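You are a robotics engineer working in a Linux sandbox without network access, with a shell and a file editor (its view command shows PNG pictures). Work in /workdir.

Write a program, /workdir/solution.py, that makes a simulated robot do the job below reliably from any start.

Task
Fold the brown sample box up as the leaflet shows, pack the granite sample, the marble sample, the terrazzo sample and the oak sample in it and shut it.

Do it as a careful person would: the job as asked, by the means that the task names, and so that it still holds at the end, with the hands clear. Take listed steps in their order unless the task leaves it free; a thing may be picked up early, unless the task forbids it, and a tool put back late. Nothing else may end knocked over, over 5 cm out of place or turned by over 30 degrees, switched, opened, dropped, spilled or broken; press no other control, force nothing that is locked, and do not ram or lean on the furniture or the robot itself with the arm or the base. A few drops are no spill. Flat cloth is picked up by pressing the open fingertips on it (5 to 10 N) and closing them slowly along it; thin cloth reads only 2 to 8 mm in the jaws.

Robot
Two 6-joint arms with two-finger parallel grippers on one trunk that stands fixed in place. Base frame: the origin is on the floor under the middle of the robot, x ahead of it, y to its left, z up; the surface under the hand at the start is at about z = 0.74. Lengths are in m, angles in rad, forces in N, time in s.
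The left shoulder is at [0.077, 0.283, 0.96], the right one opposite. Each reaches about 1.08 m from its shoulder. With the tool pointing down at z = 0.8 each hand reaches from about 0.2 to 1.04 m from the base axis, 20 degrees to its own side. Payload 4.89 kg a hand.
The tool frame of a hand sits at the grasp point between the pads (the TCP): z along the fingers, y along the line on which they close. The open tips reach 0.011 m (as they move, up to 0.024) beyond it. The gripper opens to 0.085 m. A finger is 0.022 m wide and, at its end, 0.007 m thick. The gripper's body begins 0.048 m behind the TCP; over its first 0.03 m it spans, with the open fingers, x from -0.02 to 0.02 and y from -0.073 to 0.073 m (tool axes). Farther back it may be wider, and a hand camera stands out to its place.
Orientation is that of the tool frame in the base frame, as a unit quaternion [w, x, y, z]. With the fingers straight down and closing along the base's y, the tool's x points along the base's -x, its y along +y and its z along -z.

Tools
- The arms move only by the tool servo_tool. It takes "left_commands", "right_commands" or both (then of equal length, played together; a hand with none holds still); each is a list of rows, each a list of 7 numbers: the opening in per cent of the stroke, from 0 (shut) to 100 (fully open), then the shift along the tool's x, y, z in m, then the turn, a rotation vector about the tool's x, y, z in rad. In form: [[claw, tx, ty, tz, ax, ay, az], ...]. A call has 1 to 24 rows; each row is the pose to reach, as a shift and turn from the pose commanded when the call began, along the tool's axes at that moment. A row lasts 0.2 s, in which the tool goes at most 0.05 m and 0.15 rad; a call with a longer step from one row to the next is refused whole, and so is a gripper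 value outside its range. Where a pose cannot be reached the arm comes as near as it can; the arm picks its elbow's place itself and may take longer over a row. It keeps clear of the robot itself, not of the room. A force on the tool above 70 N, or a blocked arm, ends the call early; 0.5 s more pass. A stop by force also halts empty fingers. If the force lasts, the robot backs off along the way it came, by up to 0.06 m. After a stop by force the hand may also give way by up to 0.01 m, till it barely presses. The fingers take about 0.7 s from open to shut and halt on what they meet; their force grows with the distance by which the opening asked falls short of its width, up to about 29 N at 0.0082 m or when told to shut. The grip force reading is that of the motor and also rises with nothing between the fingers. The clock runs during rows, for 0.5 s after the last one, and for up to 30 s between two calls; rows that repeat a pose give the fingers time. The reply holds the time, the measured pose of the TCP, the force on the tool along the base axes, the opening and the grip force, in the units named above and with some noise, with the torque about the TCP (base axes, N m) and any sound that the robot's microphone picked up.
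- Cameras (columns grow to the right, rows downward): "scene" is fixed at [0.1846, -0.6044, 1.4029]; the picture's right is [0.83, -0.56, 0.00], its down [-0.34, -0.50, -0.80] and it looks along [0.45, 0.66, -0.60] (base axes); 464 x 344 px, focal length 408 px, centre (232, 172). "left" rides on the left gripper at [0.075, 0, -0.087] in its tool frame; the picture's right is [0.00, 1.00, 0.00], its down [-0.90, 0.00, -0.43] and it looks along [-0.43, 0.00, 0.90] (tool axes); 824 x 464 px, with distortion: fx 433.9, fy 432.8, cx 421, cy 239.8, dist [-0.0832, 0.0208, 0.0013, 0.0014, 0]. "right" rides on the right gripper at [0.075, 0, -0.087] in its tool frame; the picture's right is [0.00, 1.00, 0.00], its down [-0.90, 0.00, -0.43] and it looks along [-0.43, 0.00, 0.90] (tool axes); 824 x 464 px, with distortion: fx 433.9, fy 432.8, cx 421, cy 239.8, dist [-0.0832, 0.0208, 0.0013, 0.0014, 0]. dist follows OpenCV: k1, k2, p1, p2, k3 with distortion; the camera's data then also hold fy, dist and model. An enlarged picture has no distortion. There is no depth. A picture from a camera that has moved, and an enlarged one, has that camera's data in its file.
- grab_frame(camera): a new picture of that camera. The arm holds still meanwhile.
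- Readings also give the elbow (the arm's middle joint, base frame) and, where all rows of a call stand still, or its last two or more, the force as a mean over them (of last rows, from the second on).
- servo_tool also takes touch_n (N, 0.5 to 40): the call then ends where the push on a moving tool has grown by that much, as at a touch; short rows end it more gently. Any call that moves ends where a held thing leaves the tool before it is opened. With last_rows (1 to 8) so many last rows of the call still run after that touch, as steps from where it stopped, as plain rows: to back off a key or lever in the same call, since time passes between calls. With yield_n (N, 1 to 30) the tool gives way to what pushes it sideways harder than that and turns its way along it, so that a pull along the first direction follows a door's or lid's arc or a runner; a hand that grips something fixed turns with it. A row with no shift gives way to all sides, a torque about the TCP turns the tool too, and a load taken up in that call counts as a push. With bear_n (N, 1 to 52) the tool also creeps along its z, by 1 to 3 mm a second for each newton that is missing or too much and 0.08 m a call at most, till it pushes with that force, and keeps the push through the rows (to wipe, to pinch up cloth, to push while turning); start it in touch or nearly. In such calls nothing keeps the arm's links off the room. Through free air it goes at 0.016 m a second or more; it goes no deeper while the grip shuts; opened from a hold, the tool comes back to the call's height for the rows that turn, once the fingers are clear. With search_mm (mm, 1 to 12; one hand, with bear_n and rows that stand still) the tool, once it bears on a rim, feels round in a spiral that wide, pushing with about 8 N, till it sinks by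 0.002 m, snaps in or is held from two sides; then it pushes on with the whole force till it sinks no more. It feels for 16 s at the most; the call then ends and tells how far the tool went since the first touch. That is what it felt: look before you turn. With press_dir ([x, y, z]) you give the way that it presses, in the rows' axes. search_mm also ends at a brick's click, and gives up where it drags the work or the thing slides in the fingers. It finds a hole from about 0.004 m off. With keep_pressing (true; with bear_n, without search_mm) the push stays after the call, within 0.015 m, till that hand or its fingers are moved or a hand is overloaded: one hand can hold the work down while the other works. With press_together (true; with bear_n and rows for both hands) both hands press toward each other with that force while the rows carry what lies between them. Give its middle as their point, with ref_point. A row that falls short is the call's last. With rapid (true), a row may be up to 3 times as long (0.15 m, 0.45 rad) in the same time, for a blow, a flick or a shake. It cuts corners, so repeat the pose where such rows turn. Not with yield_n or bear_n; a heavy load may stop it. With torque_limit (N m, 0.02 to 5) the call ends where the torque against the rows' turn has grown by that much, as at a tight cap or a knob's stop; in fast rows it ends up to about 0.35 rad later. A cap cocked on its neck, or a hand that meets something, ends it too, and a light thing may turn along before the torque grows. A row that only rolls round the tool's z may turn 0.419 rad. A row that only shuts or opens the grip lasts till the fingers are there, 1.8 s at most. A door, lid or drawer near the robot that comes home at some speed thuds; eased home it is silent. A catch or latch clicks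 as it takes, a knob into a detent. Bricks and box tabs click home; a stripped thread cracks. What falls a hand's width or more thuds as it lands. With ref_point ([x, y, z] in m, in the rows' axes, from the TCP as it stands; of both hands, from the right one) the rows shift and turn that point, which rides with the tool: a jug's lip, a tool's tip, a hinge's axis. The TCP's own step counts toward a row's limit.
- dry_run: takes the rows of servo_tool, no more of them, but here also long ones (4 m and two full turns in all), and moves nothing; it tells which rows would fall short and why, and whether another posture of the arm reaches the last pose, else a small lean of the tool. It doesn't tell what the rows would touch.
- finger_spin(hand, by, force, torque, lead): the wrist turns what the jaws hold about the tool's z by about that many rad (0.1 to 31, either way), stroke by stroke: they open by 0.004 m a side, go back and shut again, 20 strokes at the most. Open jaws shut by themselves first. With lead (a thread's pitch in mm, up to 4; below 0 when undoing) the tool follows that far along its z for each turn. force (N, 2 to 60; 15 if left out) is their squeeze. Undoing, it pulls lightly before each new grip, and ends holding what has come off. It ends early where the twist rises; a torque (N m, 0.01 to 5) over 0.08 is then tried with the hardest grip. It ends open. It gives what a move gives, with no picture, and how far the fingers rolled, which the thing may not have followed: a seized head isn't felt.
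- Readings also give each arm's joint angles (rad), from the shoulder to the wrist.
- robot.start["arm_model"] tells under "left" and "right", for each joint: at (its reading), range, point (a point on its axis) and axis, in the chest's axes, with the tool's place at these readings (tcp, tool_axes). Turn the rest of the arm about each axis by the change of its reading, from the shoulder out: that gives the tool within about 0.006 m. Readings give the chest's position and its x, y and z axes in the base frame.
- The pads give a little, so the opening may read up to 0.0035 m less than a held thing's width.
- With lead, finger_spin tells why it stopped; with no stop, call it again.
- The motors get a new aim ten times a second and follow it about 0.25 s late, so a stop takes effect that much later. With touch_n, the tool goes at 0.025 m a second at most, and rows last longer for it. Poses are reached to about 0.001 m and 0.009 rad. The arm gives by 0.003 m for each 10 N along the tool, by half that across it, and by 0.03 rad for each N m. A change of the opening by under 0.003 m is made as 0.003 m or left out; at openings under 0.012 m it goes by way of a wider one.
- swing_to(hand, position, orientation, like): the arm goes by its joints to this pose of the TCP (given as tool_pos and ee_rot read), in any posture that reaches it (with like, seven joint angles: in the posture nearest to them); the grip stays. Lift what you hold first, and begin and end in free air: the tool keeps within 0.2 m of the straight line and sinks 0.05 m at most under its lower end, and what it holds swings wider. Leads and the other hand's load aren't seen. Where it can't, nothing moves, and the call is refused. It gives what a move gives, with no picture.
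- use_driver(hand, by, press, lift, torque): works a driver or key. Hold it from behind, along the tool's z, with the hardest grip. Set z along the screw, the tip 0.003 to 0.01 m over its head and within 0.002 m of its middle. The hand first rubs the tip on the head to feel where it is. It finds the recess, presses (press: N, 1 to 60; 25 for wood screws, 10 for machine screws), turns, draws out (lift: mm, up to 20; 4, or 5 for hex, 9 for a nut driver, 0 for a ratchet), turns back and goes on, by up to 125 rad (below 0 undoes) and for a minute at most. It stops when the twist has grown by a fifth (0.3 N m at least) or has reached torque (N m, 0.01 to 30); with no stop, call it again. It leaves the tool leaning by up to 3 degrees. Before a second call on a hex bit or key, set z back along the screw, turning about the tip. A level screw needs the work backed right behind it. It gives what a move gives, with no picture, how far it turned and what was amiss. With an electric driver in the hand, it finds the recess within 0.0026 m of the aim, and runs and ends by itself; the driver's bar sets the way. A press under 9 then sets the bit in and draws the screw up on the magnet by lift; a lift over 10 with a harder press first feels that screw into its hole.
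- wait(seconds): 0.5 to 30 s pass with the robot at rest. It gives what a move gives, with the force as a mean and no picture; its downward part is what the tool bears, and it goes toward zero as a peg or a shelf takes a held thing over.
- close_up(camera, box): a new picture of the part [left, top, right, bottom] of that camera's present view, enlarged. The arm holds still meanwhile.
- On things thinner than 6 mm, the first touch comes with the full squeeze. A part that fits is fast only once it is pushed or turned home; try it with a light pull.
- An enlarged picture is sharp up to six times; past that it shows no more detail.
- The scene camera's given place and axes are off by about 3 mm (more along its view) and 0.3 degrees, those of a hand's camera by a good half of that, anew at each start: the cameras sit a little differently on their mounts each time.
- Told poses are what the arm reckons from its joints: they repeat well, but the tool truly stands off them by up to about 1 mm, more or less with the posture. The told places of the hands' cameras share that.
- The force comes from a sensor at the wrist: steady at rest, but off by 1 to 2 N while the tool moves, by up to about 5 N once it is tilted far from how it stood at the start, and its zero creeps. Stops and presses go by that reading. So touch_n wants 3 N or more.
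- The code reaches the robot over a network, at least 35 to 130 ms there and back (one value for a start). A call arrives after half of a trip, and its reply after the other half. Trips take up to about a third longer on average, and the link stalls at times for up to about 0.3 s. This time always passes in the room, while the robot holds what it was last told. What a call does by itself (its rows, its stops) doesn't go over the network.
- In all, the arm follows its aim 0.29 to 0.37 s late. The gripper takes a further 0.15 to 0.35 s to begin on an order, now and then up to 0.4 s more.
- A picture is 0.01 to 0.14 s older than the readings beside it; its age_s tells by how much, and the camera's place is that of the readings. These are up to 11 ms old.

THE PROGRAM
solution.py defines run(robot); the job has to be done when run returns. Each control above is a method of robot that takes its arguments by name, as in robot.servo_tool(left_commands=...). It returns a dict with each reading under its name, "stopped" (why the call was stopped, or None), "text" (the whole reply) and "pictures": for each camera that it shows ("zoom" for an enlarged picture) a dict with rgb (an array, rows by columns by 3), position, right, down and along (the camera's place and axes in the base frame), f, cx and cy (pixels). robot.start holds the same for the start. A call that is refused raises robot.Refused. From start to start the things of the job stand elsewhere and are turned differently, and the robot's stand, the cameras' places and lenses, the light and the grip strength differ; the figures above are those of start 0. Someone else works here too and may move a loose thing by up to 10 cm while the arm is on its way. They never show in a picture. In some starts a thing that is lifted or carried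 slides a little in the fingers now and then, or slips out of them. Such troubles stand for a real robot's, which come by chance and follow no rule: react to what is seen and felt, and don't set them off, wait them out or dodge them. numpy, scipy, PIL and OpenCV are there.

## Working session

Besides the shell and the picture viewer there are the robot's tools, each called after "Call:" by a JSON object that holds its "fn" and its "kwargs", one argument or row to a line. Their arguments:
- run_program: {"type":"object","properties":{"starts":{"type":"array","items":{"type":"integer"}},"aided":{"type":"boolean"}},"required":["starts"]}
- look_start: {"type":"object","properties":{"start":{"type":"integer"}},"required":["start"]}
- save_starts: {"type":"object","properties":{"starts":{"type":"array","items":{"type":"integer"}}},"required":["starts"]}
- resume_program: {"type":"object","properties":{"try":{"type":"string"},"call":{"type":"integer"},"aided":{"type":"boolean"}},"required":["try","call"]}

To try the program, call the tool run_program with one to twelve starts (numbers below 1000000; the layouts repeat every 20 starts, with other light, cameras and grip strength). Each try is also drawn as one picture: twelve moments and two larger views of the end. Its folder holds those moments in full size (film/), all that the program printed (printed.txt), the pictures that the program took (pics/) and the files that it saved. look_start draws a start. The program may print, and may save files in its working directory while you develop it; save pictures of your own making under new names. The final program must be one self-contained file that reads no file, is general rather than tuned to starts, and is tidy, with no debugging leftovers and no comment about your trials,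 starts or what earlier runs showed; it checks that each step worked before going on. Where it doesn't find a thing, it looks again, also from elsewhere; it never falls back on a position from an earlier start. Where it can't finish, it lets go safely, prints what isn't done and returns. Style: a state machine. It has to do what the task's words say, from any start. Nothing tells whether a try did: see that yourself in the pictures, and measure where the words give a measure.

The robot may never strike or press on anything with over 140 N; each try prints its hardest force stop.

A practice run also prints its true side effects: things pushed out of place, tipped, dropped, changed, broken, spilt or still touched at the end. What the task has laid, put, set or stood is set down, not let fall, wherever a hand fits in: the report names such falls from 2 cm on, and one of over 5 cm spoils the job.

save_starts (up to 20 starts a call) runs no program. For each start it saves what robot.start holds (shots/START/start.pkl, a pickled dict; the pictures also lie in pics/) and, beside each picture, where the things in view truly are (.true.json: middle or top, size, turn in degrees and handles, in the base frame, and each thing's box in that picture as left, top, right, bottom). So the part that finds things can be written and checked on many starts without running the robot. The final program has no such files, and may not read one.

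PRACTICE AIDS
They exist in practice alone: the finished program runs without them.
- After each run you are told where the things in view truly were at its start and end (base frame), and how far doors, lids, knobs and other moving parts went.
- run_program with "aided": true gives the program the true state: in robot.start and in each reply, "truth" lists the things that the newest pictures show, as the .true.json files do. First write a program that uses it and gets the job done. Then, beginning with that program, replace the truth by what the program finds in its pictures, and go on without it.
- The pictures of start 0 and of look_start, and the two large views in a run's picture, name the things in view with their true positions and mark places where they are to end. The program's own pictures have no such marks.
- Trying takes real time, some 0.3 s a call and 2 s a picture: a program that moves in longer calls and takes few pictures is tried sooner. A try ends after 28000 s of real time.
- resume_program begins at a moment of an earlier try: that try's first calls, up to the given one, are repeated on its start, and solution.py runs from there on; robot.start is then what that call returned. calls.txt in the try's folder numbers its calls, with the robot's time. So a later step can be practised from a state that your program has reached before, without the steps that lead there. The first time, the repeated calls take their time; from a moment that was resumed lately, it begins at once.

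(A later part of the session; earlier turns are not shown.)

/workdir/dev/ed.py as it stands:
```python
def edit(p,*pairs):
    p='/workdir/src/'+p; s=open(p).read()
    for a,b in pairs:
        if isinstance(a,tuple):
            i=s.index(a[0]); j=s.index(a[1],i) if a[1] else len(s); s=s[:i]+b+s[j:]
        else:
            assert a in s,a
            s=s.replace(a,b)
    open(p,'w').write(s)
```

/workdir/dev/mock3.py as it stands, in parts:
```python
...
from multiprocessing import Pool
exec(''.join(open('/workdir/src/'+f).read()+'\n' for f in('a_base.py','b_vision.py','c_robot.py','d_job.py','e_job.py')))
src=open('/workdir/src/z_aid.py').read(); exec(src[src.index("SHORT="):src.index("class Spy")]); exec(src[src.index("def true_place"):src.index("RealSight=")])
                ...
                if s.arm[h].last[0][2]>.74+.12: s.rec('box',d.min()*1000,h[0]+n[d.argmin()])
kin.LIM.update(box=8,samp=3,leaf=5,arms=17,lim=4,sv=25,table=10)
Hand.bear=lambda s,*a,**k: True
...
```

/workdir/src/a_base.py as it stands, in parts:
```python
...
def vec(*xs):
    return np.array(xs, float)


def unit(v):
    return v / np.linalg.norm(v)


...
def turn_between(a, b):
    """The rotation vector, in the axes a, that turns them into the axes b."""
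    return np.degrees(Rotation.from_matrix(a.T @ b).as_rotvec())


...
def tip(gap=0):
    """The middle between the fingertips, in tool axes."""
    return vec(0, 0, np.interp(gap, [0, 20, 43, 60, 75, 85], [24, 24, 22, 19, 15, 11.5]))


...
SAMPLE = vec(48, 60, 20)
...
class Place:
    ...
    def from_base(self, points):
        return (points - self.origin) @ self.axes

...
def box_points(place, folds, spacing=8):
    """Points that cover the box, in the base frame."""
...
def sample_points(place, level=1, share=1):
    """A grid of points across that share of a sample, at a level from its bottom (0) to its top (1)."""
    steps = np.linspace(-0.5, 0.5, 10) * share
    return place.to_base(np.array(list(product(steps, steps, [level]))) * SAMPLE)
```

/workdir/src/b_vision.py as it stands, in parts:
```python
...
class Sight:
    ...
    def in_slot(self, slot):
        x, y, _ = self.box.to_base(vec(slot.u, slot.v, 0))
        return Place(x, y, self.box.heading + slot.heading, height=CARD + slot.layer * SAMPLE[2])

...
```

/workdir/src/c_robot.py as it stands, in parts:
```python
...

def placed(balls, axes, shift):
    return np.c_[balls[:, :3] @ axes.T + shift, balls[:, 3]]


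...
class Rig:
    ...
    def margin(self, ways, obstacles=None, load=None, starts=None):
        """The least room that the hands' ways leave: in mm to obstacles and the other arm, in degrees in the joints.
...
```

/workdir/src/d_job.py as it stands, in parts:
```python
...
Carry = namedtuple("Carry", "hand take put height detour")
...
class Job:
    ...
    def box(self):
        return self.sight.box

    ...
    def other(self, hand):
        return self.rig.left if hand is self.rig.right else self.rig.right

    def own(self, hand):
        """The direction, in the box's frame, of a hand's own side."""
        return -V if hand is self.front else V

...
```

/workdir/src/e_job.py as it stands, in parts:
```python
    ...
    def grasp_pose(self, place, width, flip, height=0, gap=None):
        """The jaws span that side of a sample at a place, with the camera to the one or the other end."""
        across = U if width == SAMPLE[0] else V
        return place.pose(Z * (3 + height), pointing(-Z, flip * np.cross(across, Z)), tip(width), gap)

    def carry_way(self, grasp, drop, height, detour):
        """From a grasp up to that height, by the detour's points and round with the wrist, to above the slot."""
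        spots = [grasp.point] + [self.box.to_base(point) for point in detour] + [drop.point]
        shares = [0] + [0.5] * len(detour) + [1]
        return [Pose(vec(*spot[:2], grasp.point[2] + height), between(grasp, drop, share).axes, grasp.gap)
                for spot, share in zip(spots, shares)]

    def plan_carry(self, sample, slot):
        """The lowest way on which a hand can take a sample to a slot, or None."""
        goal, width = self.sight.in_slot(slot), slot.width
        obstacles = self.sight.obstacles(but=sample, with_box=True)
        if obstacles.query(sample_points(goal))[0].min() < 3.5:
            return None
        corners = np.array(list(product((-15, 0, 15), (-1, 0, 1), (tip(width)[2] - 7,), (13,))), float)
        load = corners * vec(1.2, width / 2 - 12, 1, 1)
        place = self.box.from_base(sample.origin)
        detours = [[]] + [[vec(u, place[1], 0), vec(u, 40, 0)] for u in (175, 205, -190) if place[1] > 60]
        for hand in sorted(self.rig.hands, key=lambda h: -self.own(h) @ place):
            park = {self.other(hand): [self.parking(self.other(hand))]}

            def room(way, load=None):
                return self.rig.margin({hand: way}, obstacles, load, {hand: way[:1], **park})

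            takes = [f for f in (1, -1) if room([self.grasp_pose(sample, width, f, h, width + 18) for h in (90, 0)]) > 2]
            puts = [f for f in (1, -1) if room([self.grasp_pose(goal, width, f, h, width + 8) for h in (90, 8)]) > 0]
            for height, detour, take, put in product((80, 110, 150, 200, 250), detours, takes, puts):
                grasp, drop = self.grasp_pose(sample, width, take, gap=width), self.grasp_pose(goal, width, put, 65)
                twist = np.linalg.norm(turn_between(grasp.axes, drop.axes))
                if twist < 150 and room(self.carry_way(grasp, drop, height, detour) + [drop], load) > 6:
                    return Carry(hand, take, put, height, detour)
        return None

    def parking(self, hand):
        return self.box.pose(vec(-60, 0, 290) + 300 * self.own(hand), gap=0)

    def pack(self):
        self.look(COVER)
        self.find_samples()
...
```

```bash
cd /workdir; cat src/b_vision.py
```

```text
# ------------------------------------------------------------------ seeing

def pick(image, pixels):
    """The values of an image at a table of pixels; 0 outside it."""
    table = np.float32(pixels).reshape(-1, *pixels.shape[-2:])
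    return cv2.remap(image, table, None, cv2.INTER_LINEAR).reshape(pixels.shape[:-1] + image.shape[2:])


def vote(value, width):
    """Evidence from -1 (surely not) to 1 (surely so)."""
    return np.float32(np.clip(value / width, -1, 1))


class Camera:
    """What has been learnt of a hand's camera."""

    def __init__(self):
        self.offset = np.zeros(7)  # shift and turn on its mount, and the pixels by which blur swells things
        self.cast, self.gain = None, 1.0


class View:
    """A picture freed of distortion, with the hues of its pixels.

    red is -0.25 on the green table and 0 on card and grey things; warm is 0.3 on card
    and 0 on the table and grey things; light is 0 on the table.
    """

    HUES = vec([0.9, 0.43], [-1.33, 0.47], [0.43, -0.9])

    def __init__(self, picture, camera, arms):
        self.camera = camera
        self.position = np.array(picture["position"]) * 1000
        self.axes = Rotation.from_matrix(np.array([picture[k] for k in ("right", "down", "along")]).T).as_matrix()
        f, cx, cy = (picture[k] for k in ("f", "cx", "cy"))
        self.focal, self.centre, self.shape = 0.94 * f, vec(cx, cy), picture["rgb"].shape[:2]
        lens = vec([f, 0, cx], [0, picture.get("fy", f), cy], [0, 0, 1])
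        pinhole = vec([self.focal, 0, cx], [0, self.focal, cy], [0, 0, 1])
        distortion = vec(*picture.get("dist", [0] * 5))
        source, _ = cv2.initUndistortRectifyMap(lens, distortion, None, pinhole, self.shape[::-1], cv2.CV_32FC2)
        light = np.log(cv2.GaussianBlur(np.float32(picture["rgb"]), (0, 0), 0.8) + 4)
        hue = np.float32(light @ self.HUES)
        if camera.cast is None:
            table = hue[..., 0] < np.percentile(hue[..., 0], (5, 90)).mean()
            camera.cast = np.float32([np.median(hue[~table, 0]), np.median(hue[table, 1])])
        self.red, self.warm = np.moveaxis(pick((hue - camera.cast) * camera.gain, source), 2, 0)
        self.light = pick(light[..., 1], source)
        self.clear = np.uint8(pick(np.ones(self.shape), source) > 0.999)
        for ball in arms:
            depth = (ball[:3] - self.position) @ self.axes[:, 2]
            if depth > ball[3] + 15:
                centre = tuple(map(int, self.project(ball[:3])))
                cv2.circle(self.clear, centre, int(self.focal * (1.15 * ball[3] + 1) / depth + 4), 0, -1)
        self.thing = vote(self.red + 0.095, 0.07) * self.clear
        self.light -= np.median(self.light[self.thing <= np.percentile(self.thing, 10)])
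        lit = cv2.dilate(self.light, np.ones((5, 5))) > -0.75
        self.card = vote(self.warm - np.interp(self.light, [0, 0.3], [0.16, 0.12]), 0.07) * self.clear * (lit & (self.red < 0.09))

    def project(self, points):
        shift, twist = self.camera.offset[:3], self.camera.offset[3:6]
        local = (points - self.position - self.axes @ shift) @ (self.axes @ turn(twist))
        return self.centre + self.focal * local[..., :2] / np.maximum(local[..., 2:], 10)

    def hulls(self, solids):
        """The pixels of the corners of convex solids, and for each solid the corners round its outline."""
        pixels, ends = self.project(np.vstack(solids)), np.cumsum([0] + [len(solid) for solid in solids])
        return pixels, [a + cv2.convexHull(np.float32(pixels[a:b]), returnPoints=False)[:, 0]
                        for a, b in zip(ends, ends[1:])]

    def cover(self, solids):
        """The mask of the pixels that solids cover."""
        pixels, hulls = self.hulls(solids)
        mask = np.zeros(self.shape, np.uint8)
        for hull in hulls:
            cv2.fillConvexPoly(mask, np.int32(pixels[hull] * 16), 1, shift=4)
        return mask

    def match(self, solids, layer, reach):
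        """Look across the solids' outline for the layer's nearest edge, every few pixels.

        Gives a function that tells by how many pixels such solids miss the edges found,
        and the number of places where an edge should have shown.
        """
        pixels, hulls = self.hulls(solids)
        marks = [(a, b, (i + 0.5) / count) for hull in hulls for a, b in zip(hull, np.roll(hull, -1))
                 for count in [min(80, int(np.linalg.norm(pixels[b] - pixels[a]) / 5))] for i in range(count)]
        a, b, share = (np.array(column) for column in zip(*marks or [(0, 1, 0)]))
        along = pixels[b] - pixels[a]
        spots = pixels[a] + along * share[:, None]
        normals = along[:, ::-1] * vec(1, -1) / (np.linalg.norm(along, axis=1, keepdims=True) + 1e-9)
        steps = np.arange(-reach - 3, reach + 4)
        across = spots[:, None] + normals[:, None] * steps[:, None]
        profile = pick(layer, across)
        due = ~pick(self.cover(solids), across)[:, reach + 5:reach + 9].any(1) & profile[:, [reach, reach + 6]].all(1)
        window = np.lib.stride_tricks.sliding_window_view(profile, 8, axis=1)
        edge = (window[..., 3] > 0) & (window[..., 4] <= 0) & (window[..., :3].mean(2) > 0.5) & (window[..., 5:].mean(2) < -0.5)
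        offsets = np.where(edge, steps[3:-4] + window[..., 3] / (abs(window[..., 3] - window[..., 4]) + 1e-9), np.inf)
        offset = offsets[np.arange(len(spots)), np.abs(offsets).argmin(1)]
        keep = due & np.isfinite(offset)
        a, b, share, normals = a[keep], b[keep], share[keep, None], normals[keep]
        found = spots[keep] + normals * offset[keep, None]

        def misses(moved):
            corners = self.project(np.vstack(moved))
            return ((corners[a] * (1 - share) + corners[b] * share - found) * normals).sum(1) + self.camera.offset[6]

        return misses, due.sum()


def fit_outline(layers, solids_of, guess, spread, reaches=(14, 10, 7, 5, 3, 3)):
    """Adjust values, within about their spread, till the outline of their solids lies on the edges in the views.

    Gives the values and, for each view, at how many places the outline fits and at how many it should.
    """
    change = np.zeros(len(guess))
    for reach in reaches:
        matches = [view.match(solids_of(guess + change * spread), layer, reach) for view, layer in layers.items()]

        def misses(at):
            solids = solids_of(guess + at * spread)
            return np.concatenate([miss(solids) for miss, _ in matches])

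        now = misses(change)
        slopes = np.array([misses(change + 0.01 * e) - now for e in np.eye(len(guess))]) / 0.01
        weights = 0.15 / (1 + (now / (0.35 * reach)) ** 2)
        change -= np.linalg.solve(slopes * weights @ slopes.T + np.eye(len(guess)), slopes @ (weights * now) + change)
    solids = solids_of(guess + change * spread)
    return guess + change * spread, np.array([((np.abs(miss(solids)) < 2.2).sum(), due) for miss, due in matches])


class Sight:
    """What is known of the box, the samples and the leaflet behind them."""

    def __init__(self, rig):
        self.rig = rig
        self.cameras = {hand: Camera() for hand in rig.hands}
        self.box = None
        self.folds = dict.fromkeys(CREASES, 0)
        self.loose, self.packed = {}, {}  # the samples' names, by their places and by their slots
        self.leaflet = np.zeros((0, 3))

    def take(self, hand):
        picture = self.rig.robot.grab_frame(camera=hand.name)["pictures"][hand.name]
        other, = (h for h in self.rig.hands if h is not hand)
        arms = np.vstack([placed(gripper_balls(hand.gap), hand.pose.axes, hand.pose.point),
                          other.arm.balls(other.joints, other.pose)])
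        return View(picture, self.cameras[hand], arms)

    # ---- the box

    def search_box(self, views, centre, span, step, turns):
        """The place, on a grid and with one of these (heading, sense), where the box covers most card."""
        steps = np.arange(-span, span + 1, step)
        grid = np.array([(centre[0] + x, centre[1] + y, 0) for x, y in product(steps, steps)])
        layers = {view: cv2.blur(view.card, (step // 2 + 1,) * 2) for view in views}
        found = []
        for heading, sense in turns:
            points = grid[:, None] + box_points(Place(0, 0, heading, sense), self.folds, 35)
            scores = sum(pick(layer, view.project(points)).sum(1) for view, layer in layers.items())
            found.append((scores.max(), *grid[scores.argmax(), :2], heading, sense))
        return Place(*max(found)[1:])

    def relocate(self, views, span, twist):
        for span, step, twist, pace in ((span, 15, twist, 7), (16, 4, 6, 1.5)):
            turns = [(self.box.heading + t, self.box.sense) for t in np.arange(-twist, twist + 1, pace)]
            self.box = self.search_box(views, self.box.origin, span, step, turns)

    def scan_folds(self, views, panels, expected):
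        """Try each of these folds at all angles, alone and against the next, for the box that covers most card."""
        def score(folds):
            solids = box_solids(self.box, folds)
            covered = sum((view.card[::3, ::3] * view.cover(solids)[::3, ::3]).sum() for view in views)
            return covered - 1.5 * sum(min(abs(folds[name] - expected[name]), 30) for name in panels)

        for name in reversed(panels):
            children = [child for child in panels if BLANK[child].parent == name]
            trials = [self.folds]
            for angle, against in product(range(0, 100, 6), [[]] + [children] * bool(children)):
                bent = {child: np.clip(self.folds[child] + self.folds[name] - angle, 0, 105) for child in against}
                trials.append({**self.folds, name: angle, **bent})
            self.folds = max(trials, key=score)

    def fit_box(self, views, panels=(), cameras=()):
        """Measure the box's place, these folds and the mounts of these cameras; tell how well each view fits."""
        def solids_of(values):
            for camera, offset in zip(cameras, values[3 + len(CREASES):].reshape(-1, 7)):
                camera.offset = offset
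            return box_solids(Place(*values[:3], self.box.sense), dict(zip(CREASES, values[3:])))

        guess = np.r_[self.box.x, self.box.y, self.box.heading, [self.folds[n] for n in CREASES], np.zeros(7 * len(cameras))]
        slack = [8 if name in panels else 3 if self.folds[name] > 5 else 0.5 for name in CREASES]
        spread = np.r_[10, 10, 4, slack, [1.2, 1.2, 2, 0.15, 0.15, 0.15, 1] * len(cameras)]
        values, counts = fit_outline({view: view.card for view in views}, solids_of, guess, spread)
        self.box = Place(*values[:3], self.box.sense)
        self.folds.update({name: angle for name, angle in zip(CREASES, values[3:]) if name in panels})
        return (counts[:, 0] + 1) / (counts[:, 1] + 8)

    def find_blank(self, views):
        """Find the flat blank, whichever way round it lies; tell whether it was found."""
        found = []
        for sense in (1, -1):
            self.box = self.search_box(views, (560, 0), 300, 20, product(range(-90, 91, 9), [sense]))
            self.relocate(views, 15, 7)
            found.append((self.fit_box(views), self.box))
        fit, self.box = max(found, key=lambda trial: trial[0].sum())
        return fit.max() > 0.6

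    def calibrate(self, views):
        """True the cameras' mounts and colours on the flat blank; tell whether all views agree."""
        if self.fit_box(views, cameras=list(self.cameras.values())).min() < 0.6:
            return False
        for camera in self.cameras.values():
            card = [view.warm[view.cover(box_solids(self.box, self.folds)) & view.clear > 0]
                    for view in views if view.camera is camera]
            camera.gain *= 0.28 / float(np.median(np.concatenate(card)))
        return True

    def follow(self, views, panels):
        """Measure the box anew, wherever near it has got to; tell whether it was found."""
        box, folds = self.box, self.folds
        found = [(0.65, box, folds)]
        for span, first, enough in ((0, panels, 0.9), (0, (), 0.75), (135, panels, 0)):
            self.box, self.folds = box, dict(folds)
            if span:
                self.relocate(views, span, 42)
            fit = self.fit_box(views, first)
            for _ in range(2 if panels else 0):
                self.scan_folds(views, panels, folds)
                fit = self.fit_box(views, panels)
            found.append((fit.mean(), self.box, self.folds))
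            if max(trial[0] for trial in found) > enough:
                break
        _, self.box, self.folds = max(found, key=lambda trial: trial[0])
        return self.box is not box

    # ---- the samples and the leaflet

    def in_slot(self, slot):
        x, y, _ = self.box.to_base(vec(slot.u, slot.v, 0))
        return Place(x, y, self.box.heading + slot.heading, height=CARD + slot.layer * SAMPLE[2])

    def sample_layers(self, views):
        """Where each view shows something that is neither the table nor the box."""
        layers = {}
        for view in views:
            box = cv2.dilate(view.cover(box_solids(self.box, self.folds)), np.ones((9, 9)))
            odd = np.maximum.reduce([0.14 - view.warm, view.red - 0.1, view.warm + view.red - 0.42])
            layers[view] = np.minimum(view.thing, np.where(box, vote(odd, 0.05), 1)) * view.clear
        return layers

    @staticmethod
    def chart(layers, points):
        """The mean of what the views tell of these points."""
        told = np.array([pick(layer, view.project(points)) for view, layer in layers.items()])
        return told.sum(0) / np.maximum(1, np.abs(told).sum(0))

    def fit_sample(self, layers, spot):
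        """The place of a sample near a spot, and how well it stands out in the best view, up to 1."""
        height = CARD if np.abs(self.box.from_base(spot)[:2]).max() < WALL_V else 0

        def solids_of(values):  # polished sides mirror the table, so not all of their depth may show
            return sample_solids(Place(*values[:3], height=height), np.clip(values[3], 1, SAMPLE[2]))

        def contrast(place):
            shown = []
            for view, layer in layers.items():
                pixels, (hull,) = view.hulls(sample_solids(place))
                ring = np.linspace(pixels[hull], pixels[np.roll(hull, 1)], 8, endpoint=False).reshape(-1, 2)
                ring += 0.16 * (ring - pixels.mean(0))
                top = view.project(sample_points(place, share=0.9))
                shown.append((np.sign(pick(layer, top)).mean() - np.sign(pick(layer, ring)).mean()) / 2)
            return np.mean(shown) / 10 + max(shown) * 0.9

        def fitted(x, y, heading):
            values, _ = fit_outline(layers, solids_of, vec(x, y, heading, 14), vec(10, 10, 25, 4), (24, 14, 8, 5, 3))
            return Place(*values[:3], height=height)

        rough, _ = best([fitted(*spot[:2], heading) for heading in range(0, 180, 30)], contrast, enough=1)
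        place = fitted(rough.x, rough.y, rough.heading)
        return place, contrast(place)

    @staticmethod
    def name_sample(view, place):
        pixels = view.project(sample_points(place, share=0.7))
        red, warm, light = np.median(pick(view.red, pixels)), np.median(pick(view.warm, pixels)), pick(view.light, pixels)
        if red + warm < 0.13:  # of the grey ones, granite is the dark and speckled one
            return "granite" if light.mean() < light.std() else "marble"
        return "oak" if warm > 3 * red else "terrazzo"

    def spot_samples(self, views):
        """Forget the samples that are seen to be gone, and note those that show in these views."""
        layers = self.sample_layers(views)
        raised = [solid for solid in box_solids(self.box, self.folds) if solid[:, 2].max() > TABLE + 15]
        unhidden = {view: layer * (1 - view.cover(raised)) if raised else layer for view, layer in layers.items()}

        def gone(place):
            return self.chart(unhidden, sample_points(place, share=0.7)).mean() < -0.5

        self.loose = {place: name for place, name in self.loose.items() if not gone(place)}
        self.packed = {slot: name for slot, name in self.packed.items() if not gone(self.in_slot(slot))}
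        for (view, layer), slot in product(layers.items(), self.packed):
            layer[view.cover(sample_solids(self.in_slot(slot))) > 0] = -1
        grid = np.dstack(np.meshgrid(np.arange(200, 1050, 4), np.arange(-680, 680, 4), [TABLE + 12], indexing="ij"))
        radius = np.hypot(*np.mgrid[-14:15, -14:15]) * 4
        disc, ring = radius < 23, abs(radius - 50) < 5
        score = cv2.filter2D(self.chart(layers, grid), -1, disc / disc.sum() - ring / ring.sum())
        while score.max() > 1.1:
            spot = grid[np.unravel_index(score.argmax(), score.shape)]
            score[np.linalg.norm(grid - spot, axis=2) < 45] = 0
            patch = sample_points(Place(*spot[:2], 0), 0.6)
            showing = sorted(views, key=lambda view: -pick(layers[view], view.project(patch)).mean())
            place, contrast = self.fit_sample({view: layers[view] for view in showing[:3]}, spot)
            name = self.name_sample(showing[0], place)
            if contrast > 0.78 and self.is_news(place, name):
                self.loose = {p: n for p, n in self.loose.items() if p.distance(place) > 40} | {place: name}

    def is_news(self, place, name):
        """Whether a sample's place differs from the known ones, and is not just a shaded corner of the box."""
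        if place.origin[2] > TABLE:
            reach = np.abs(self.box.from_base(sample_points(place))[:, :2]).max()
            if reach > SIDE_U + 2 or name in self.loose.values():
                return False
        return all(place.distance(known) > 15 for known in self.loose)

    def inspect(self, view, sample):
        """Measure a sample from close by. Gives its place, or None if it is not there."""
        name = self.loose.pop(sample)
        place, contrast = self.fit_sample(self.sample_layers([view]), sample.origin)
        if contrast < 0.6:
            return None
        self.loose[place] = name
        return place

    def find_leaflet(self, views):
        """Find the line where the table gives way to the leaflet, and stand its leaning sheet on that."""
        layers = self.sample_layers(views)
        grid = np.dstack(np.meshgrid(np.arange(500, 1020, 3), np.arange(-600, 600, 3), [TABLE], indexing="ij"))
        before, on, behind = (self.chart(layers, grid + shift * U) for shift in (-5, 0, 90))
        foot = grid[(before < -0.5) & (on > 0) & (behind > -0.3)]
        normals = np.array([swing(U, V, angle) for angle in np.arange(-45, 45, 0.5)])
        depths = foot @ normals.T
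        support = (np.abs(depths[:, None] - depths[None, ::5]) < 3).sum(0)
        if support.max(initial=0) < 50:
            return
        point, way = np.unravel_index(support.argmax(), support.shape)
        line = foot[::5][point] + np.outer(np.arange(-450, 451, 6), np.cross(Z, normals[way]))
        stretch, _ = ndimage.label(self.chart(layers, line + 12 * normals[way]) > -0.6)
        line = line[ndimage.binary_dilation(stretch == stretch[len(line) // 2], iterations=2)]
        self.leaflet = np.vstack([line + rise * swing(Z, normals[way], LEAFLET_LEAN) for rise in range(0, 320, 8)])

    def obstacles(self, but=None, with_box=False):
        """A tree of the points that the arms have to keep clear of."""
        points = [self.leaflet] + [sample_points(place, level) for place in self.loose if place is not but for level in (0.3, 1)]
        if with_box:
            points += [box_points(self.box, self.folds)] + [sample_points(self.in_slot(slot)) for slot in self.packed]
        return cKDTree(np.vstack(points))
```

```bash
cd /workdir; cat > /tmp/p2.py <<'EOF'
import sys; sys.path.insert(0,'dev')
from ed import edit
edit('b_vision.py',(('    def obstacles(',None),'''    def obstacles(self, but=None, with_box=False, berth=0):
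        """A tree of the points that the arms have to keep clear of, with the leaflet grown by a berth."""
        points = [self.leaflet] + [self.leaflet + berth * unit(way) for way in (-U, V - U, -V - U, V, -V) if berth]
        points += [sample_points(place, level) for place in self.loose if place is not but for level in (0.3, 1)]
        if with_box:
            points += [box_points(self.box, self.folds)] + [sample_points(self.in_slot(slot)) for slot in self.packed]
        return cKDTree(np.vstack(points))
'''))
edit('c_robot.py',('def placed(balls','''def sample_balls(width):
    """Balls in tool axes that cover a sample held across that side."""
    length = SAMPLE[:2].sum() - width
    xs, ys = (np.linspace(4 - side / 2, side / 2 - 4, 5) for side in (length, width))
    return np.array(list(product(xs, ys, tip(width)[2] - vec(1, 13), [7])))


def placed(balls'''))
edit('e_job.py',(('    def plan_carry(','    def parking('),'''    def plan_carry(self, sample, slot):
        """The lowest way on which a hand can take a sample to a slot, well clear of the leaflet if may be; or None."""
        goal, width = self.sight.in_slot(slot), slot.width
        obstacles = self.sight.obstacles(but=sample, with_box=True)
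        if obstacles.query(sample_points(goal))[0].min() < 3.5:
            return None
        place = self.box.from_base(sample.origin)
        detours = [[]] + [[vec(u, place[1], 0), vec(u, 40, 0)] for u in (175, 205, -190) if place[1] > 60]

        def room(hand, way, obstacles, load=None):
            starts = {hand: way[:1], self.other(hand): [self.parking(self.other(hand))]}
            return self.rig.margin({hand: way}, obstacles, load, starts)

        def flips(hand, place, opening, height, enough):
            ways = {flip: [self.grasp_pose(place, width, flip, z, width + opening) for z in (90, height)] for flip in (1, -1)}
            return [flip for flip, way in ways.items() if room(hand, way, obstacles) > enough]

        for hand in sorted(self.rig.hands, key=lambda h: -self.own(h) @ place):
            takes, puts = flips(hand, sample, 18, 0, 2), flips(hand, goal, 8, 8, 0)
            for berth in (24, 12, 0):
                grown = self.sight.obstacles(sample, True, berth)
                for height, detour, take, put in product((80, 110, 150, 200, 250), detours, takes, puts):
                    grasp, drop = self.grasp_pose(sample, width, take, gap=width), self.grasp_pose(goal, width, put, 65)
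                    way = self.carry_way(grasp, drop, height, detour) + [drop]
                    twist = np.linalg.norm(turn_between(grasp.axes, drop.axes))
                    if twist < 150 and room(hand, way, grown, sample_balls(width)) > 6:
                        return Carry(hand, take, put, height, detour)
        return None

'''))
EOF
python3 /tmp/p2.py; sed -i 's/samp=3,leaf=5/samp=3,leaf=20/' dev/mock3.py; export OMP_NUM_THREADS=1 OPENBLAS_NUM_THREADS=1; time python3 dev/mock3.py -v > /tmp/m3.txt; head -c 9000 /tmp/m3.txt | head -40; grep -o '^[0-9]* \|tuck_wings[^;]*\|carry[^;]*' /tmp/m3.txt | tr '\n' ' ' | sed 's/ \([0-9]*\)  /\n\1 /g' | tail -20 | cut -c1-330
```

```text
raise_sides big   6:28(lw3-rknu) 14:28(lw3-rknu) 17:28(lw3-rknu) 8:28(lw3-rknu) 19:55(lw3-rknu) 2:55(lw3-rknu) 0:55(lw3-rknu) 13:55(lw3-rknu) 3:55(lw3-rknu) +11
raise_sides leaf  10:5(lpad) 
roll_front big   6:31(lw3-rknu) 15:31(lknu-rw3) 12:31(lknu-rw3) 16:31(lknu-rw3) 7:31(lknu-rw3) 14:31(lw3-rknu) 5:31(lknu-rw3) 9:31(lknu-rw3) 10:31(lknu-rw3) +11
fold_flap  big   19:58(lw3-rw3) 
tuck_wings lim   0:2(lq3) 
tuck_wings arms  9:-47(lcam-rw3) 12:13(lupper-rw3) 5:16(lupper-rw3) 
tuck_wings big   9:-47(lcam-rw3) 12:13(lupper-rw3) 5:16(lupper-rw3) 11:49(lw3-rupper) 7:51(lcam-rw3) 6:54(lw3-rcam) 
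t 635.6000000000105
0 raise_sides ['right', 30] 12; travel<raise_sides 1 52 (1); raise_front 0 41; roll_front [1, 39, -1] 25; hold_tray [-1, 40] 20; hold_tray [-1, 40] 28; fold_wings [1, 10] 39; fold_wings [1, 10] 3; carry granite (0, 36) ('left', -1, 1, 80, [np.float64(175.0)]) 0.7s; carry marble (0, -33) ('left', 1, 1, 80, []) 0.2s; carry terrazzo (53.5, 1.5) ('right', 1, -1, 80, []) 0.2s; carry oak (-53.5, 1.5) ('right', 1, -1, 80, []) 0.2s; tuck_wings ['right', 6, 20] -6
1 raise_sides ['right', 30] 12; travel<raise_sides 1 52 (1); raise_front 0 24; roll_front [1, 39, -1] 25; hold_tray [-1, 40] 18; fold_wings [1, 10] 55; fold_wings [1, 10] 20; hold_tray [-1, 40] 12; carry granite (0, 36) ('left', -1, 1, 80, [np.float64(-190.0)]) 1.0s; carry marble (0, -33) ('left', 1, -1, 80, [np.float64(-190.0)]) 0.9s; carry terrazzo (53.5, 1.5) ('right', 1, -1, 80, []) 0.2s; carry oak (-53.5, 1.5) ('right', 1, -1, 80, []) 0.3s; tuck_wings ['right', 10, 20] 14
2 raise_sides ['right', 30] 12; travel<raise_sides 1 52 (1); raise_front 0 53; roll_front [1, 39, -1] 25; hold_tray [-1, 40] 42; hold_tray [-1, 40] 36; fold_wings [1, 10] 36; fold_wings [1, 10] 31; hold_tray [-1, 40] 14; carry granite (0, 36) ('left', 1, 1, 80, [np.float64(205.0)]) 0.7s; carry marble (0, -33) ('left', -1, 1, 80, [np.float64(175.0)]) 0.8s; carry terrazzo (53.5, 1.5) ('right', 1, -1, 80, []) 0.2s; carry oak (-53.5, 1.5) ('right', 1, -1, 80, []) 0.3s; tuck_wings ['right', 6, 20] 13
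3 raise_sides ['right', 30] 12; travel<raise_sides 1 52 (1); raise_front 0 38; roll_front [1, 39, -1] 25; hold_tray [-1, 40] 29; fold_wings [1, 10] 51; fold_wings [1, 10] 23; hold_tray [-1, 40] 12; carry granite (0, 36) ('left', 1, 1, 80, [np.float64(205.0)]) 0.8s; carry marble (0, -33) ('left', 1, 1, 80, [np.float64(205.0)]) 0.8s; carry terrazzo (53.5, 1.5) ('right', 1, -1, 80, []) 0.2s; carry oak (-53.5, 1.5) ('right', 1, -1, 80, []) 0.2s; tuck_wings ['right', 10, 20] 17
4 raise_sides ['right', 30] 12; travel<raise_sides 1 52 (1); raise_front 0 34; roll_front [1, 39, -1] 25; hold_tray [-1, 40] 12; hold_tray [-1, 40] 28; fold_wings [1, 10] 46; fold_wings [1, 10] 16; carry granite (0, 36) ('left', 1, 1, 80, [np.float64(205.0)]) 0.9s; carry marble (0, -33) ('left', 1, 1, 80, [np.float64(205.0)]) 0.5s; carry terrazzo (53.5, 1.5) ('right', 1, -1, 80, []) 0.2s; carry oak (-53.5, 1.5) ('right', 1, -1, 80, []) 0.2s; tuck_wings ['right', 10, 35] 9
5 raise_sides ['left', 30] 12; raise_sides ['right', 30] 12; travel<raise_sides 1 52 (1); raise_front 0 63; roll_front [1, 39, -1] 25; hold_tray [-1, 40] 23; hold_tray [-1, 40] 39; fold_wings [1, 10] 52; fold_wings [1, 10] 18; hold_tray [-1, 40] 37; carry granite (0, 36) ('left', 1, 1, 80, [np.float64(205.0)]) 0.5s; carry marble (0, -33) ('left', 1, -1, 80, [np.float64(205.0)]) 0.9s; carry terrazzo (53.5, 1.5) ('right', 1, -1, 80, []) 0.2s; carry oak (-53.5, 1.5) ('right', 1, -1, 80, []) 0.2s; tuck_wings ['left', 6, 20] -12; travel<tuck_wings 0 -23 (-23)
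6 raise_sides ['left', 30] 12; travel<raise_sides 1 9 (1); raise_front 0 31; roll_front [1, 39, -1] 25; hold_tray [-1, 40] 11; hold_tray [-1, 40] 26; fold_wings [1, 10] 43; fold_wings [-1, 10] 41; hold_tray [-1, 40] 22; carry granite (0, 36) ('left', 1, 1, 80, []) 0.2s; carry marble (0, -33) ('left', 1, -1, 80, []) 0.2s; carry terrazzo (53.5, 1.5) ('right', -1, -1, 80, []) 0.2s; carry oak (-53.5, 1.5) ('right', 1, -1, 80, [np.float64(205.0)]) 0.8s; tuck_wings ['right', 15, 20] 16
7 raise_sides ['left', 30] 12; raise_sides ['right', 30] 12; travel<raise_sides 1 52 (1); raise_front 0 47; roll_front [1, 39, -1] 25; hold_tray [-1, 40] 19; hold_tray [-1, 40] 45; fold_wings [1, 10] 52; fold_wings [1, 10] 12; hold_tray [-1, 40] 28; carry granite (0, 36) ('left', 1, 1, 80, [np.float64(205.0)]) 0.5s; carry marble (0, -33) ('right', 1, 1, 80, []) 0.2s; carry terrazzo (53.5, 1.5) ('right', 1, -1, 80, []) 0.2s; carry oak (-53.5, 1.5) ('right', 1, 1, 80, []) 0.2s; tuck_wings ['left', 10, 20] 10
8 raise_sides ['left', 30] 12; travel<raise_sides 1 9 (1); raise_front 0 23; roll_front [1, 39, -1] 25; hold_tray [-1, 40] 18; hold_tray [-1, 40] 6; fold_wings [1, 10] 6; fold_wings [1, 10] 40; hold_tray [-1, 40] 9; carry granite (0, 36) ('left', 1, 1, 80, []) 0.2s; carry marble (0, -33) ('left', 1, 1, 80, []) 0.2s; carry terrazzo (53.5, 1.5) ('right', 1, -1, 80, [np.float64(-190.0)]) 0.9s; carry oak (-53.5, 1.5) ('right', 1, -1, 80, [np.float64(-190.0)]) 0.8s; tuck_wings ['left', 10, 20] 35
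9 raise_sides ['right', 30] 12; travel<raise_sides 1 52 (1); raise_front 0 43; roll_front [1, 39, -1] 25; hold_tray [-1, 40] 9; hold_tray [-1, 40] 31; fold_wings [1, 10] 31; fold_wings [1, 0] 4; hold_tray [-1, 40] 28; carry granite (0, 36) ('left', 1, 1, 80, [np.float64(205.0)]) 0.4s; carry marble (0, -33) ('left', 1, 1, 80, [np.float64(205.0)]) 0.5s; carry terrazzo (53.5, 1.5) ('right', 1, -1, 80, []) 0.2s; carry oak (-53.5, 1.5) ('right', 1, -1, 80, []) 0.2s; tuck_wings ['left', 6, 20] -60; travel<tuck_wings 1 -61 (-62)
10 raise_sides ['left', 55] 5; raise_sides ['right', 30] 12; travel<raise_sides 1 52 (1); raise_front 0 45; roll_front [1, 39, -1] 25; hold_tray [-1, 40] 34; fold_wings [1, 10] 46; fold_wings [1, 10] 10; hold_tray [-1, 40] 19; carry granite (0, 36) ('left', 1, 1, 110, [np.float64(-190.0)]) 1.7s; carry marble (0, -33) ('left', 1, 1, 110, [np.float64(-190.0)]) 2.8s; carry terrazzo (53.5, 1.5) ('right', 1, -1, 80, []) 0.2s; carry oak (-53.5, 1.5) ('right', -1, -1, 80, []) 0.2s; tuck_wings ['right', 6, 20] 3
11 raise_sides ['right', 30] 12; travel<raise_sides 1 52 (1); raise_front 0 59; roll_front [1, 39, -1] 25; hold_tray [-1, 40] 14; hold_tray [-1, 40] 42; fold_wings [1, 10] 50; fold_wings [1, 10] 21; carry granite (0, 36) ('left', 1, -1, 80, []) 0.2s; carry marble (0, -33) ('left', 1, 1, 80, [np.float64(205.0)]) 0.7s; carry terrazzo (53.5, 1.5) ('right', 1, -1, 80, []) 0.2s; carry oak (-53.5, 1.5) ('right', 1, -1, 80, []) 0.2s; tuck_wings ['right', 10, 20] 12
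12 raise_sides ['right', 30] 12; travel<raise_sides 1 52 (1); raise_front 0 64; roll_front [1, 39, -1] 25; hold_tray [-1, 40] 10; hold_tray [-1, 40] 40; fold_wings [1, 10] 42; fold_wings [1, 10] 11; hold_tray [-1, 40] 39; carry granite (0, 36) ('left', 1, 1, 80, [np.float64(205.0)]) 1.0s; carry marble (0, -33) ('left', 1, -1, 80, []) 0.3s; carry terrazzo (53.5, 1.5) ('right', 1, -1, 80, []) 0.3s; carry oak (-53.5, 1.5) ('right', 1, -1, 80, []) 0.2s; tuck_wings ['left', 6, 35] -19; travel<tuck_wings 0 -27 (-27)
13 raise_sides ['right', 30] 12; travel<raise_sides 1 52 (1); raise_front 0 9; roll_front [1, 39, -1] 18; hold_tray [1, 40] 21; fold_wings [1, 10] 54; fold_wings [1, 10] 17; carry granite (0, 36) ('left', -1, 1, 80, [np.float64(175.0)]) 0.8s; carry marble (0, -33) ('left', 1, -1, 80, [np.float64(-190.0)]) 1.2s; carry terrazzo (53.5, 1.5) ('right', 1, -1, 80, []) 0.2s; carry oak (-53.5, 1.5) ('right', 1, -1, 80, []) 0.2s; tuck_wings ['right', 10, 20] 8
14 raise_sides ['left', 30] 12; travel<raise_sides 1 9 (1); raise_front 0 37; roll_front [1, 39, -1] 25; hold_tray [-1, 40] 29; fold_wings [1, 10] 48; fold_wings [1, 10] 24; hold_tray [-1, 40] 12; carry granite (0, 36) ('left', 1, 1, 80, []) 0.2s; carry marble (0, -33) ('left', 1, 1, 80, []) 0.2s; carry terrazzo (53.5, 1.5) ('right', 1, -1, 80, [np.float64(-190.0)]) 0.8s; carry oak (-53.5, 1.5) ('right', -1, -1, 80, [np.float64(205.0)]) 0.5s; tuck_wings ['left', 10, 20] 18
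15 raise_sides ['right', 30] 12; travel<raise_sides 1 52 (1); raise_front 0 61; roll_front [1, 39, -1] 25; hold_tray [-1, 40] 38; fold_wings [1, 10] 51; fold_wings [1, 10] 28; hold_tray [-1, 40] 24; carry granite (0, 36) ('left', 1, -1, 80, [np.float64(-190.0)]) 0.7s; carry marble (0, -33) ('left', 1, 1, 80, [np.float64(-190.0)]) 0.8s; carry terrazzo (53.5, 1.5) ('right', 1, -1, 80, []) 0.2s; carry oak (-53.5, 1.5) ('right', 1, -1, 80, []) 0.2s; tuck_wings ['right', 3, 20] 10
16 raise_sides ['right', 30] 12; travel<raise_sides 1 52 (1); raise_front 0 36; roll_front [1, 39, -1] 25; hold_tray [-1, 40] 22; fold_wings [1, 10] 51; fold_wings [1, 10] 14; carry granite (0, 36) ('left', 1, 1, 80, [np.float64(205.0)]) 0.6s; carry marble (0, -33) ('left', 1, 1, 80, [np.float64(205.0)]) 0.7s; carry terrazzo (53.5, 1.5) ('right', -1, -1, 80, []) 0.2s; carry oak (-53.5, 1.5) ('right', 1, -1, 80, []) 0.2s; tuck_wings ['right', 6, 20] 4
17 raise_sides ['left', 30] 12; travel<rai0 carry granite (0, 36) ('left', -1, 1, 80, [np.float64(175.0)]) 0.7s carry marble (0, -33) ('left', 1, 1, 80, []) 0.2s carry terrazzo (53.5, 1.5) ('right', 1, -1, 80, []) 0.2s carry oak (-53.5, 1.5) ('right', 1, -1, 80, []) 0.2s tuck_wings ['right', 6, 20] -6
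1 carry granite (0, 36) ('left', -1, 1, 80, [np.float64(-190.0)]) 1.0s carry marble (0, -33) ('left', 1, -1, 80, [np.float64(-190.0)]) 0.9s carry terrazzo (53.5, 1.5) ('right', 1, -1, 80, []) 0.2s carry oak (-53.5, 1.5) ('right', 1, -1, 80, []) 0.3s tuck_wings ['right', 10, 20] 14
2 carry granite (0, 36) ('left', 1, 1, 80, [np.float64(205.0)]) 0.7s carry marble (0, -33) ('left', -1, 1, 80, [np.float64(175.0)]) 0.8s carry terrazzo (53.5, 1.5) ('right', 1, -1, 80, []) 0.2s carry oak (-53.5, 1.5) ('right', 1, -1, 80, []) 0.3s tuck_wings ['right', 6, 20] 13
3 carry granite (0, 36) ('left', 1, 1, 80, [np.float64(205.0)]) 0.8s carry marble (0, -33) ('left', 1, 1, 80, [np.float64(205.0)]) 0.8s carry terrazzo (53.5, 1.5) ('right', 1, -1, 80, []) 0.2s carry oak (-53.5, 1.5) ('right', 1, -1, 80, []) 0.2s tuck_wings ['right', 10, 20] 17
4 carry granite (0, 36) ('left', 1, 1, 80, [np.float64(205.0)]) 0.9s carry marble (0, -33) ('left', 1, 1, 80, [np.float64(205.0)]) 0.5s carry terrazzo (53.5, 1.5) ('right', 1, -1, 80, []) 0.2s carry oak (-53.5, 1.5) ('right', 1, -1, 80, []) 0.2s tuck_wings ['right', 10, 35] 9
5 carry granite (0, 36) ('left', 1, 1, 80, [np.float64(205.0)]) 0.5s carry marble (0, -33) ('left', 1, -1, 80, [np.float64(205.0)]) 0.9s carry terrazzo (53.5, 1.5) ('right', 1, -1, 80, []) 0.2s carry oak (-53.5, 1.5) ('right', 1, -1, 80, []) 0.2s tuck_wings ['left', 6, 20] -12 tuck_wings 0 -23 (-23)
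6 carry granite (0, 36) ('left', 1, 1, 80, []) 0.2s carry marble (0, -33) ('left', 1, -1, 80, []) 0.2s carry terrazzo (53.5, 1.5) ('right', -1, -1, 80, []) 0.2s carry oak (-53.5, 1.5) ('right', 1, -1, 80, [np.float64(205.0)]) 0.8s tuck_wings ['right', 15, 20] 16
7 carry granite (0, 36) ('left', 1, 1, 80, [np.float64(205.0)]) 0.5s carry marble (0, -33) ('right', 1, 1, 80, []) 0.2s carry terrazzo (53.5, 1.5) ('right', 1, -1, 80, []) 0.2s carry oak (-53.5, 1.5) ('right', 1, 1, 80, []) 0.2s tuck_wings ['left', 10, 20] 10
8 carry granite (0, 36) ('left', 1, 1, 80, []) 0.2s carry marble (0, -33) ('left', 1, 1, 80, []) 0.2s carry terrazzo (53.5, 1.5) ('right', 1, -1, 80, [np.float64(-190.0)]) 0.9s carry oak (-53.5, 1.5) ('right', 1, -1, 80, [np.float64(-190.0)]) 0.8s tuck_wings ['left', 10, 20] 35
9 carry granite (0, 36) ('left', 1, 1, 80, [np.float64(205.0)]) 0.4s carry marble (0, -33) ('left', 1, 1, 80, [np.float64(205.0)]) 0.5s carry terrazzo (53.5, 1.5) ('right', 1, -1, 80, []) 0.2s carry oak (-53.5, 1.5) ('right', 1, -1, 80, []) 0.2s tuck_wings ['left', 6, 20] -60 tuck_wings 1 -61 (-62)
10 carry granite (0, 36) ('left', 1, 1, 110, [np.float64(-190.0)]) 1.7s carry marble (0, -33) ('left', 1, 1, 110, [np.float64(-190.0)]) 2.8s carry terrazzo (53.5, 1.5) ('right', 1, -1, 80, []) 0.2s carry oak (-53.5, 1.5) ('right', -1, -1, 80, []) 0.2s tuck_wings ['right', 6, 20] 3
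11 carry granite (0, 36) ('left', 1, -1, 80, []) 0.2s carry marble (0, -33) ('left', 1, 1, 80, [np.float64(205.0)]) 0.7s carry terrazzo (53.5, 1.5) ('right', 1, -1, 80, []) 0.2s carry oak (-53.5, 1.5) ('right', 1, -1, 80, []) 0.2s tuck_wings ['right', 10, 20] 12
12 carry granite (0, 36) ('left', 1, 1, 80, [np.float64(205.0)]) 1.0s carry marble (0, -33) ('left', 1, -1, 80, []) 0.3s carry terrazzo (53.5, 1.5) ('right', 1, -1, 80, []) 0.3s carry oak (-53.5, 1.5) ('right', 1, -1, 80, []) 0.2s tuck_wings ['left', 6, 35] -19 tuck_wings 0 -27 (-27)
13 carry granite (0, 36) ('left', -1, 1, 80, [np.float64(175.0)]) 0.8s carry marble (0, -33) ('left', 1, -1, 80, [np.float64(-190.0)]) 1.2s carry terrazzo (53.5, 1.5) ('right', 1, -1, 80, []) 0.2s carry oak (-53.5, 1.5) ('right', 1, -1, 80, []) 0.2s tuck_wings ['right', 10, 20] 8
14 carry granite (0, 36) ('left', 1, 1, 80, []) 0.2s carry marble (0, -33) ('left', 1, 1, 80, []) 0.2s carry terrazzo (53.5, 1.5) ('right', 1, -1, 80, [np.float64(-190.0)]) 0.8s carry oak (-53.5, 1.5) ('right', -1, -1, 80, [np.float64(205.0)]) 0.5s tuck_wings ['left', 10, 20] 18
15 carry granite (0, 36) ('left', 1, -1, 80, [np.float64(-190.0)]) 0.7s carry marble (0, -33) ('left', 1, 1, 80, [np.float64(-190.0)]) 0.8s carry terrazzo (53.5, 1.5) ('right', 1, -1, 80, []) 0.2s carry oak (-53.5, 1.5) ('right', 1, -1, 80, []) 0.2s tuck_wings ['right', 3, 20] 10
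16 carry granite (0, 36) ('left', 1, 1, 80, [np.float64(205.0)]) 0.6s carry marble (0, -33) ('left', 1, 1, 80, [np.float64(205.0)]) 0.7s carry terrazzo (53.5, 1.5) ('right', -1, -1, 80, []) 0.2s carry oak (-53.5, 1.5) ('right', 1, -1, 80, []) 0.2s tuck_wings ['right', 6, 20] 4
17 carry granite (0, 36) ('left', 1, -1, 80, []) 0.2s carry marble (0, -33) ('left', 1, 1, 80, []) 0.2s carry terrazzo (53.5, 1.5) ('right', -1, -1, 80, [np.float64(-190.0)]) 0.5s carry oak (-53.5, 1.5) ('right', 1, -1, 80, [np.float64(-190.0)]) 1.2s tuck_wings ['left', 10, 20] 32
18 carry granite (0, 36) ('left', 1, -1, 80, [np.float64(205.0)]) 0.4s carry marble (0, -33) ('left', 1, 1, 80, [np.float64(205.0)]) 0.9s carry terrazzo (53.5, 1.5) ('right', 1, -1, 80, []) 0.2s carry oak (-53.5, 1.5) ('right', 1, -1, 80, []) 0.2s tuck_wings ['right', 10, 20] 9
19 carry granite (0, 36) ('left', 1, 1, 80, [np.float64(-190.0)]) 1.1s carry marble (0, -33) ('left', 1, 1, 80, [np.float64(-190.0)]) 0.7s carry terrazzo (53.5, 1.5) ('right', 1, -1, 80, []) 0.1s carry oak (-53.5, 1.5) ('right', 1, -1, 80, []) 0.1s tuck_wings ['right', 10, 20] 32 
real	3m1.029s
user	5m50.989s
sys	0m1.273s
```

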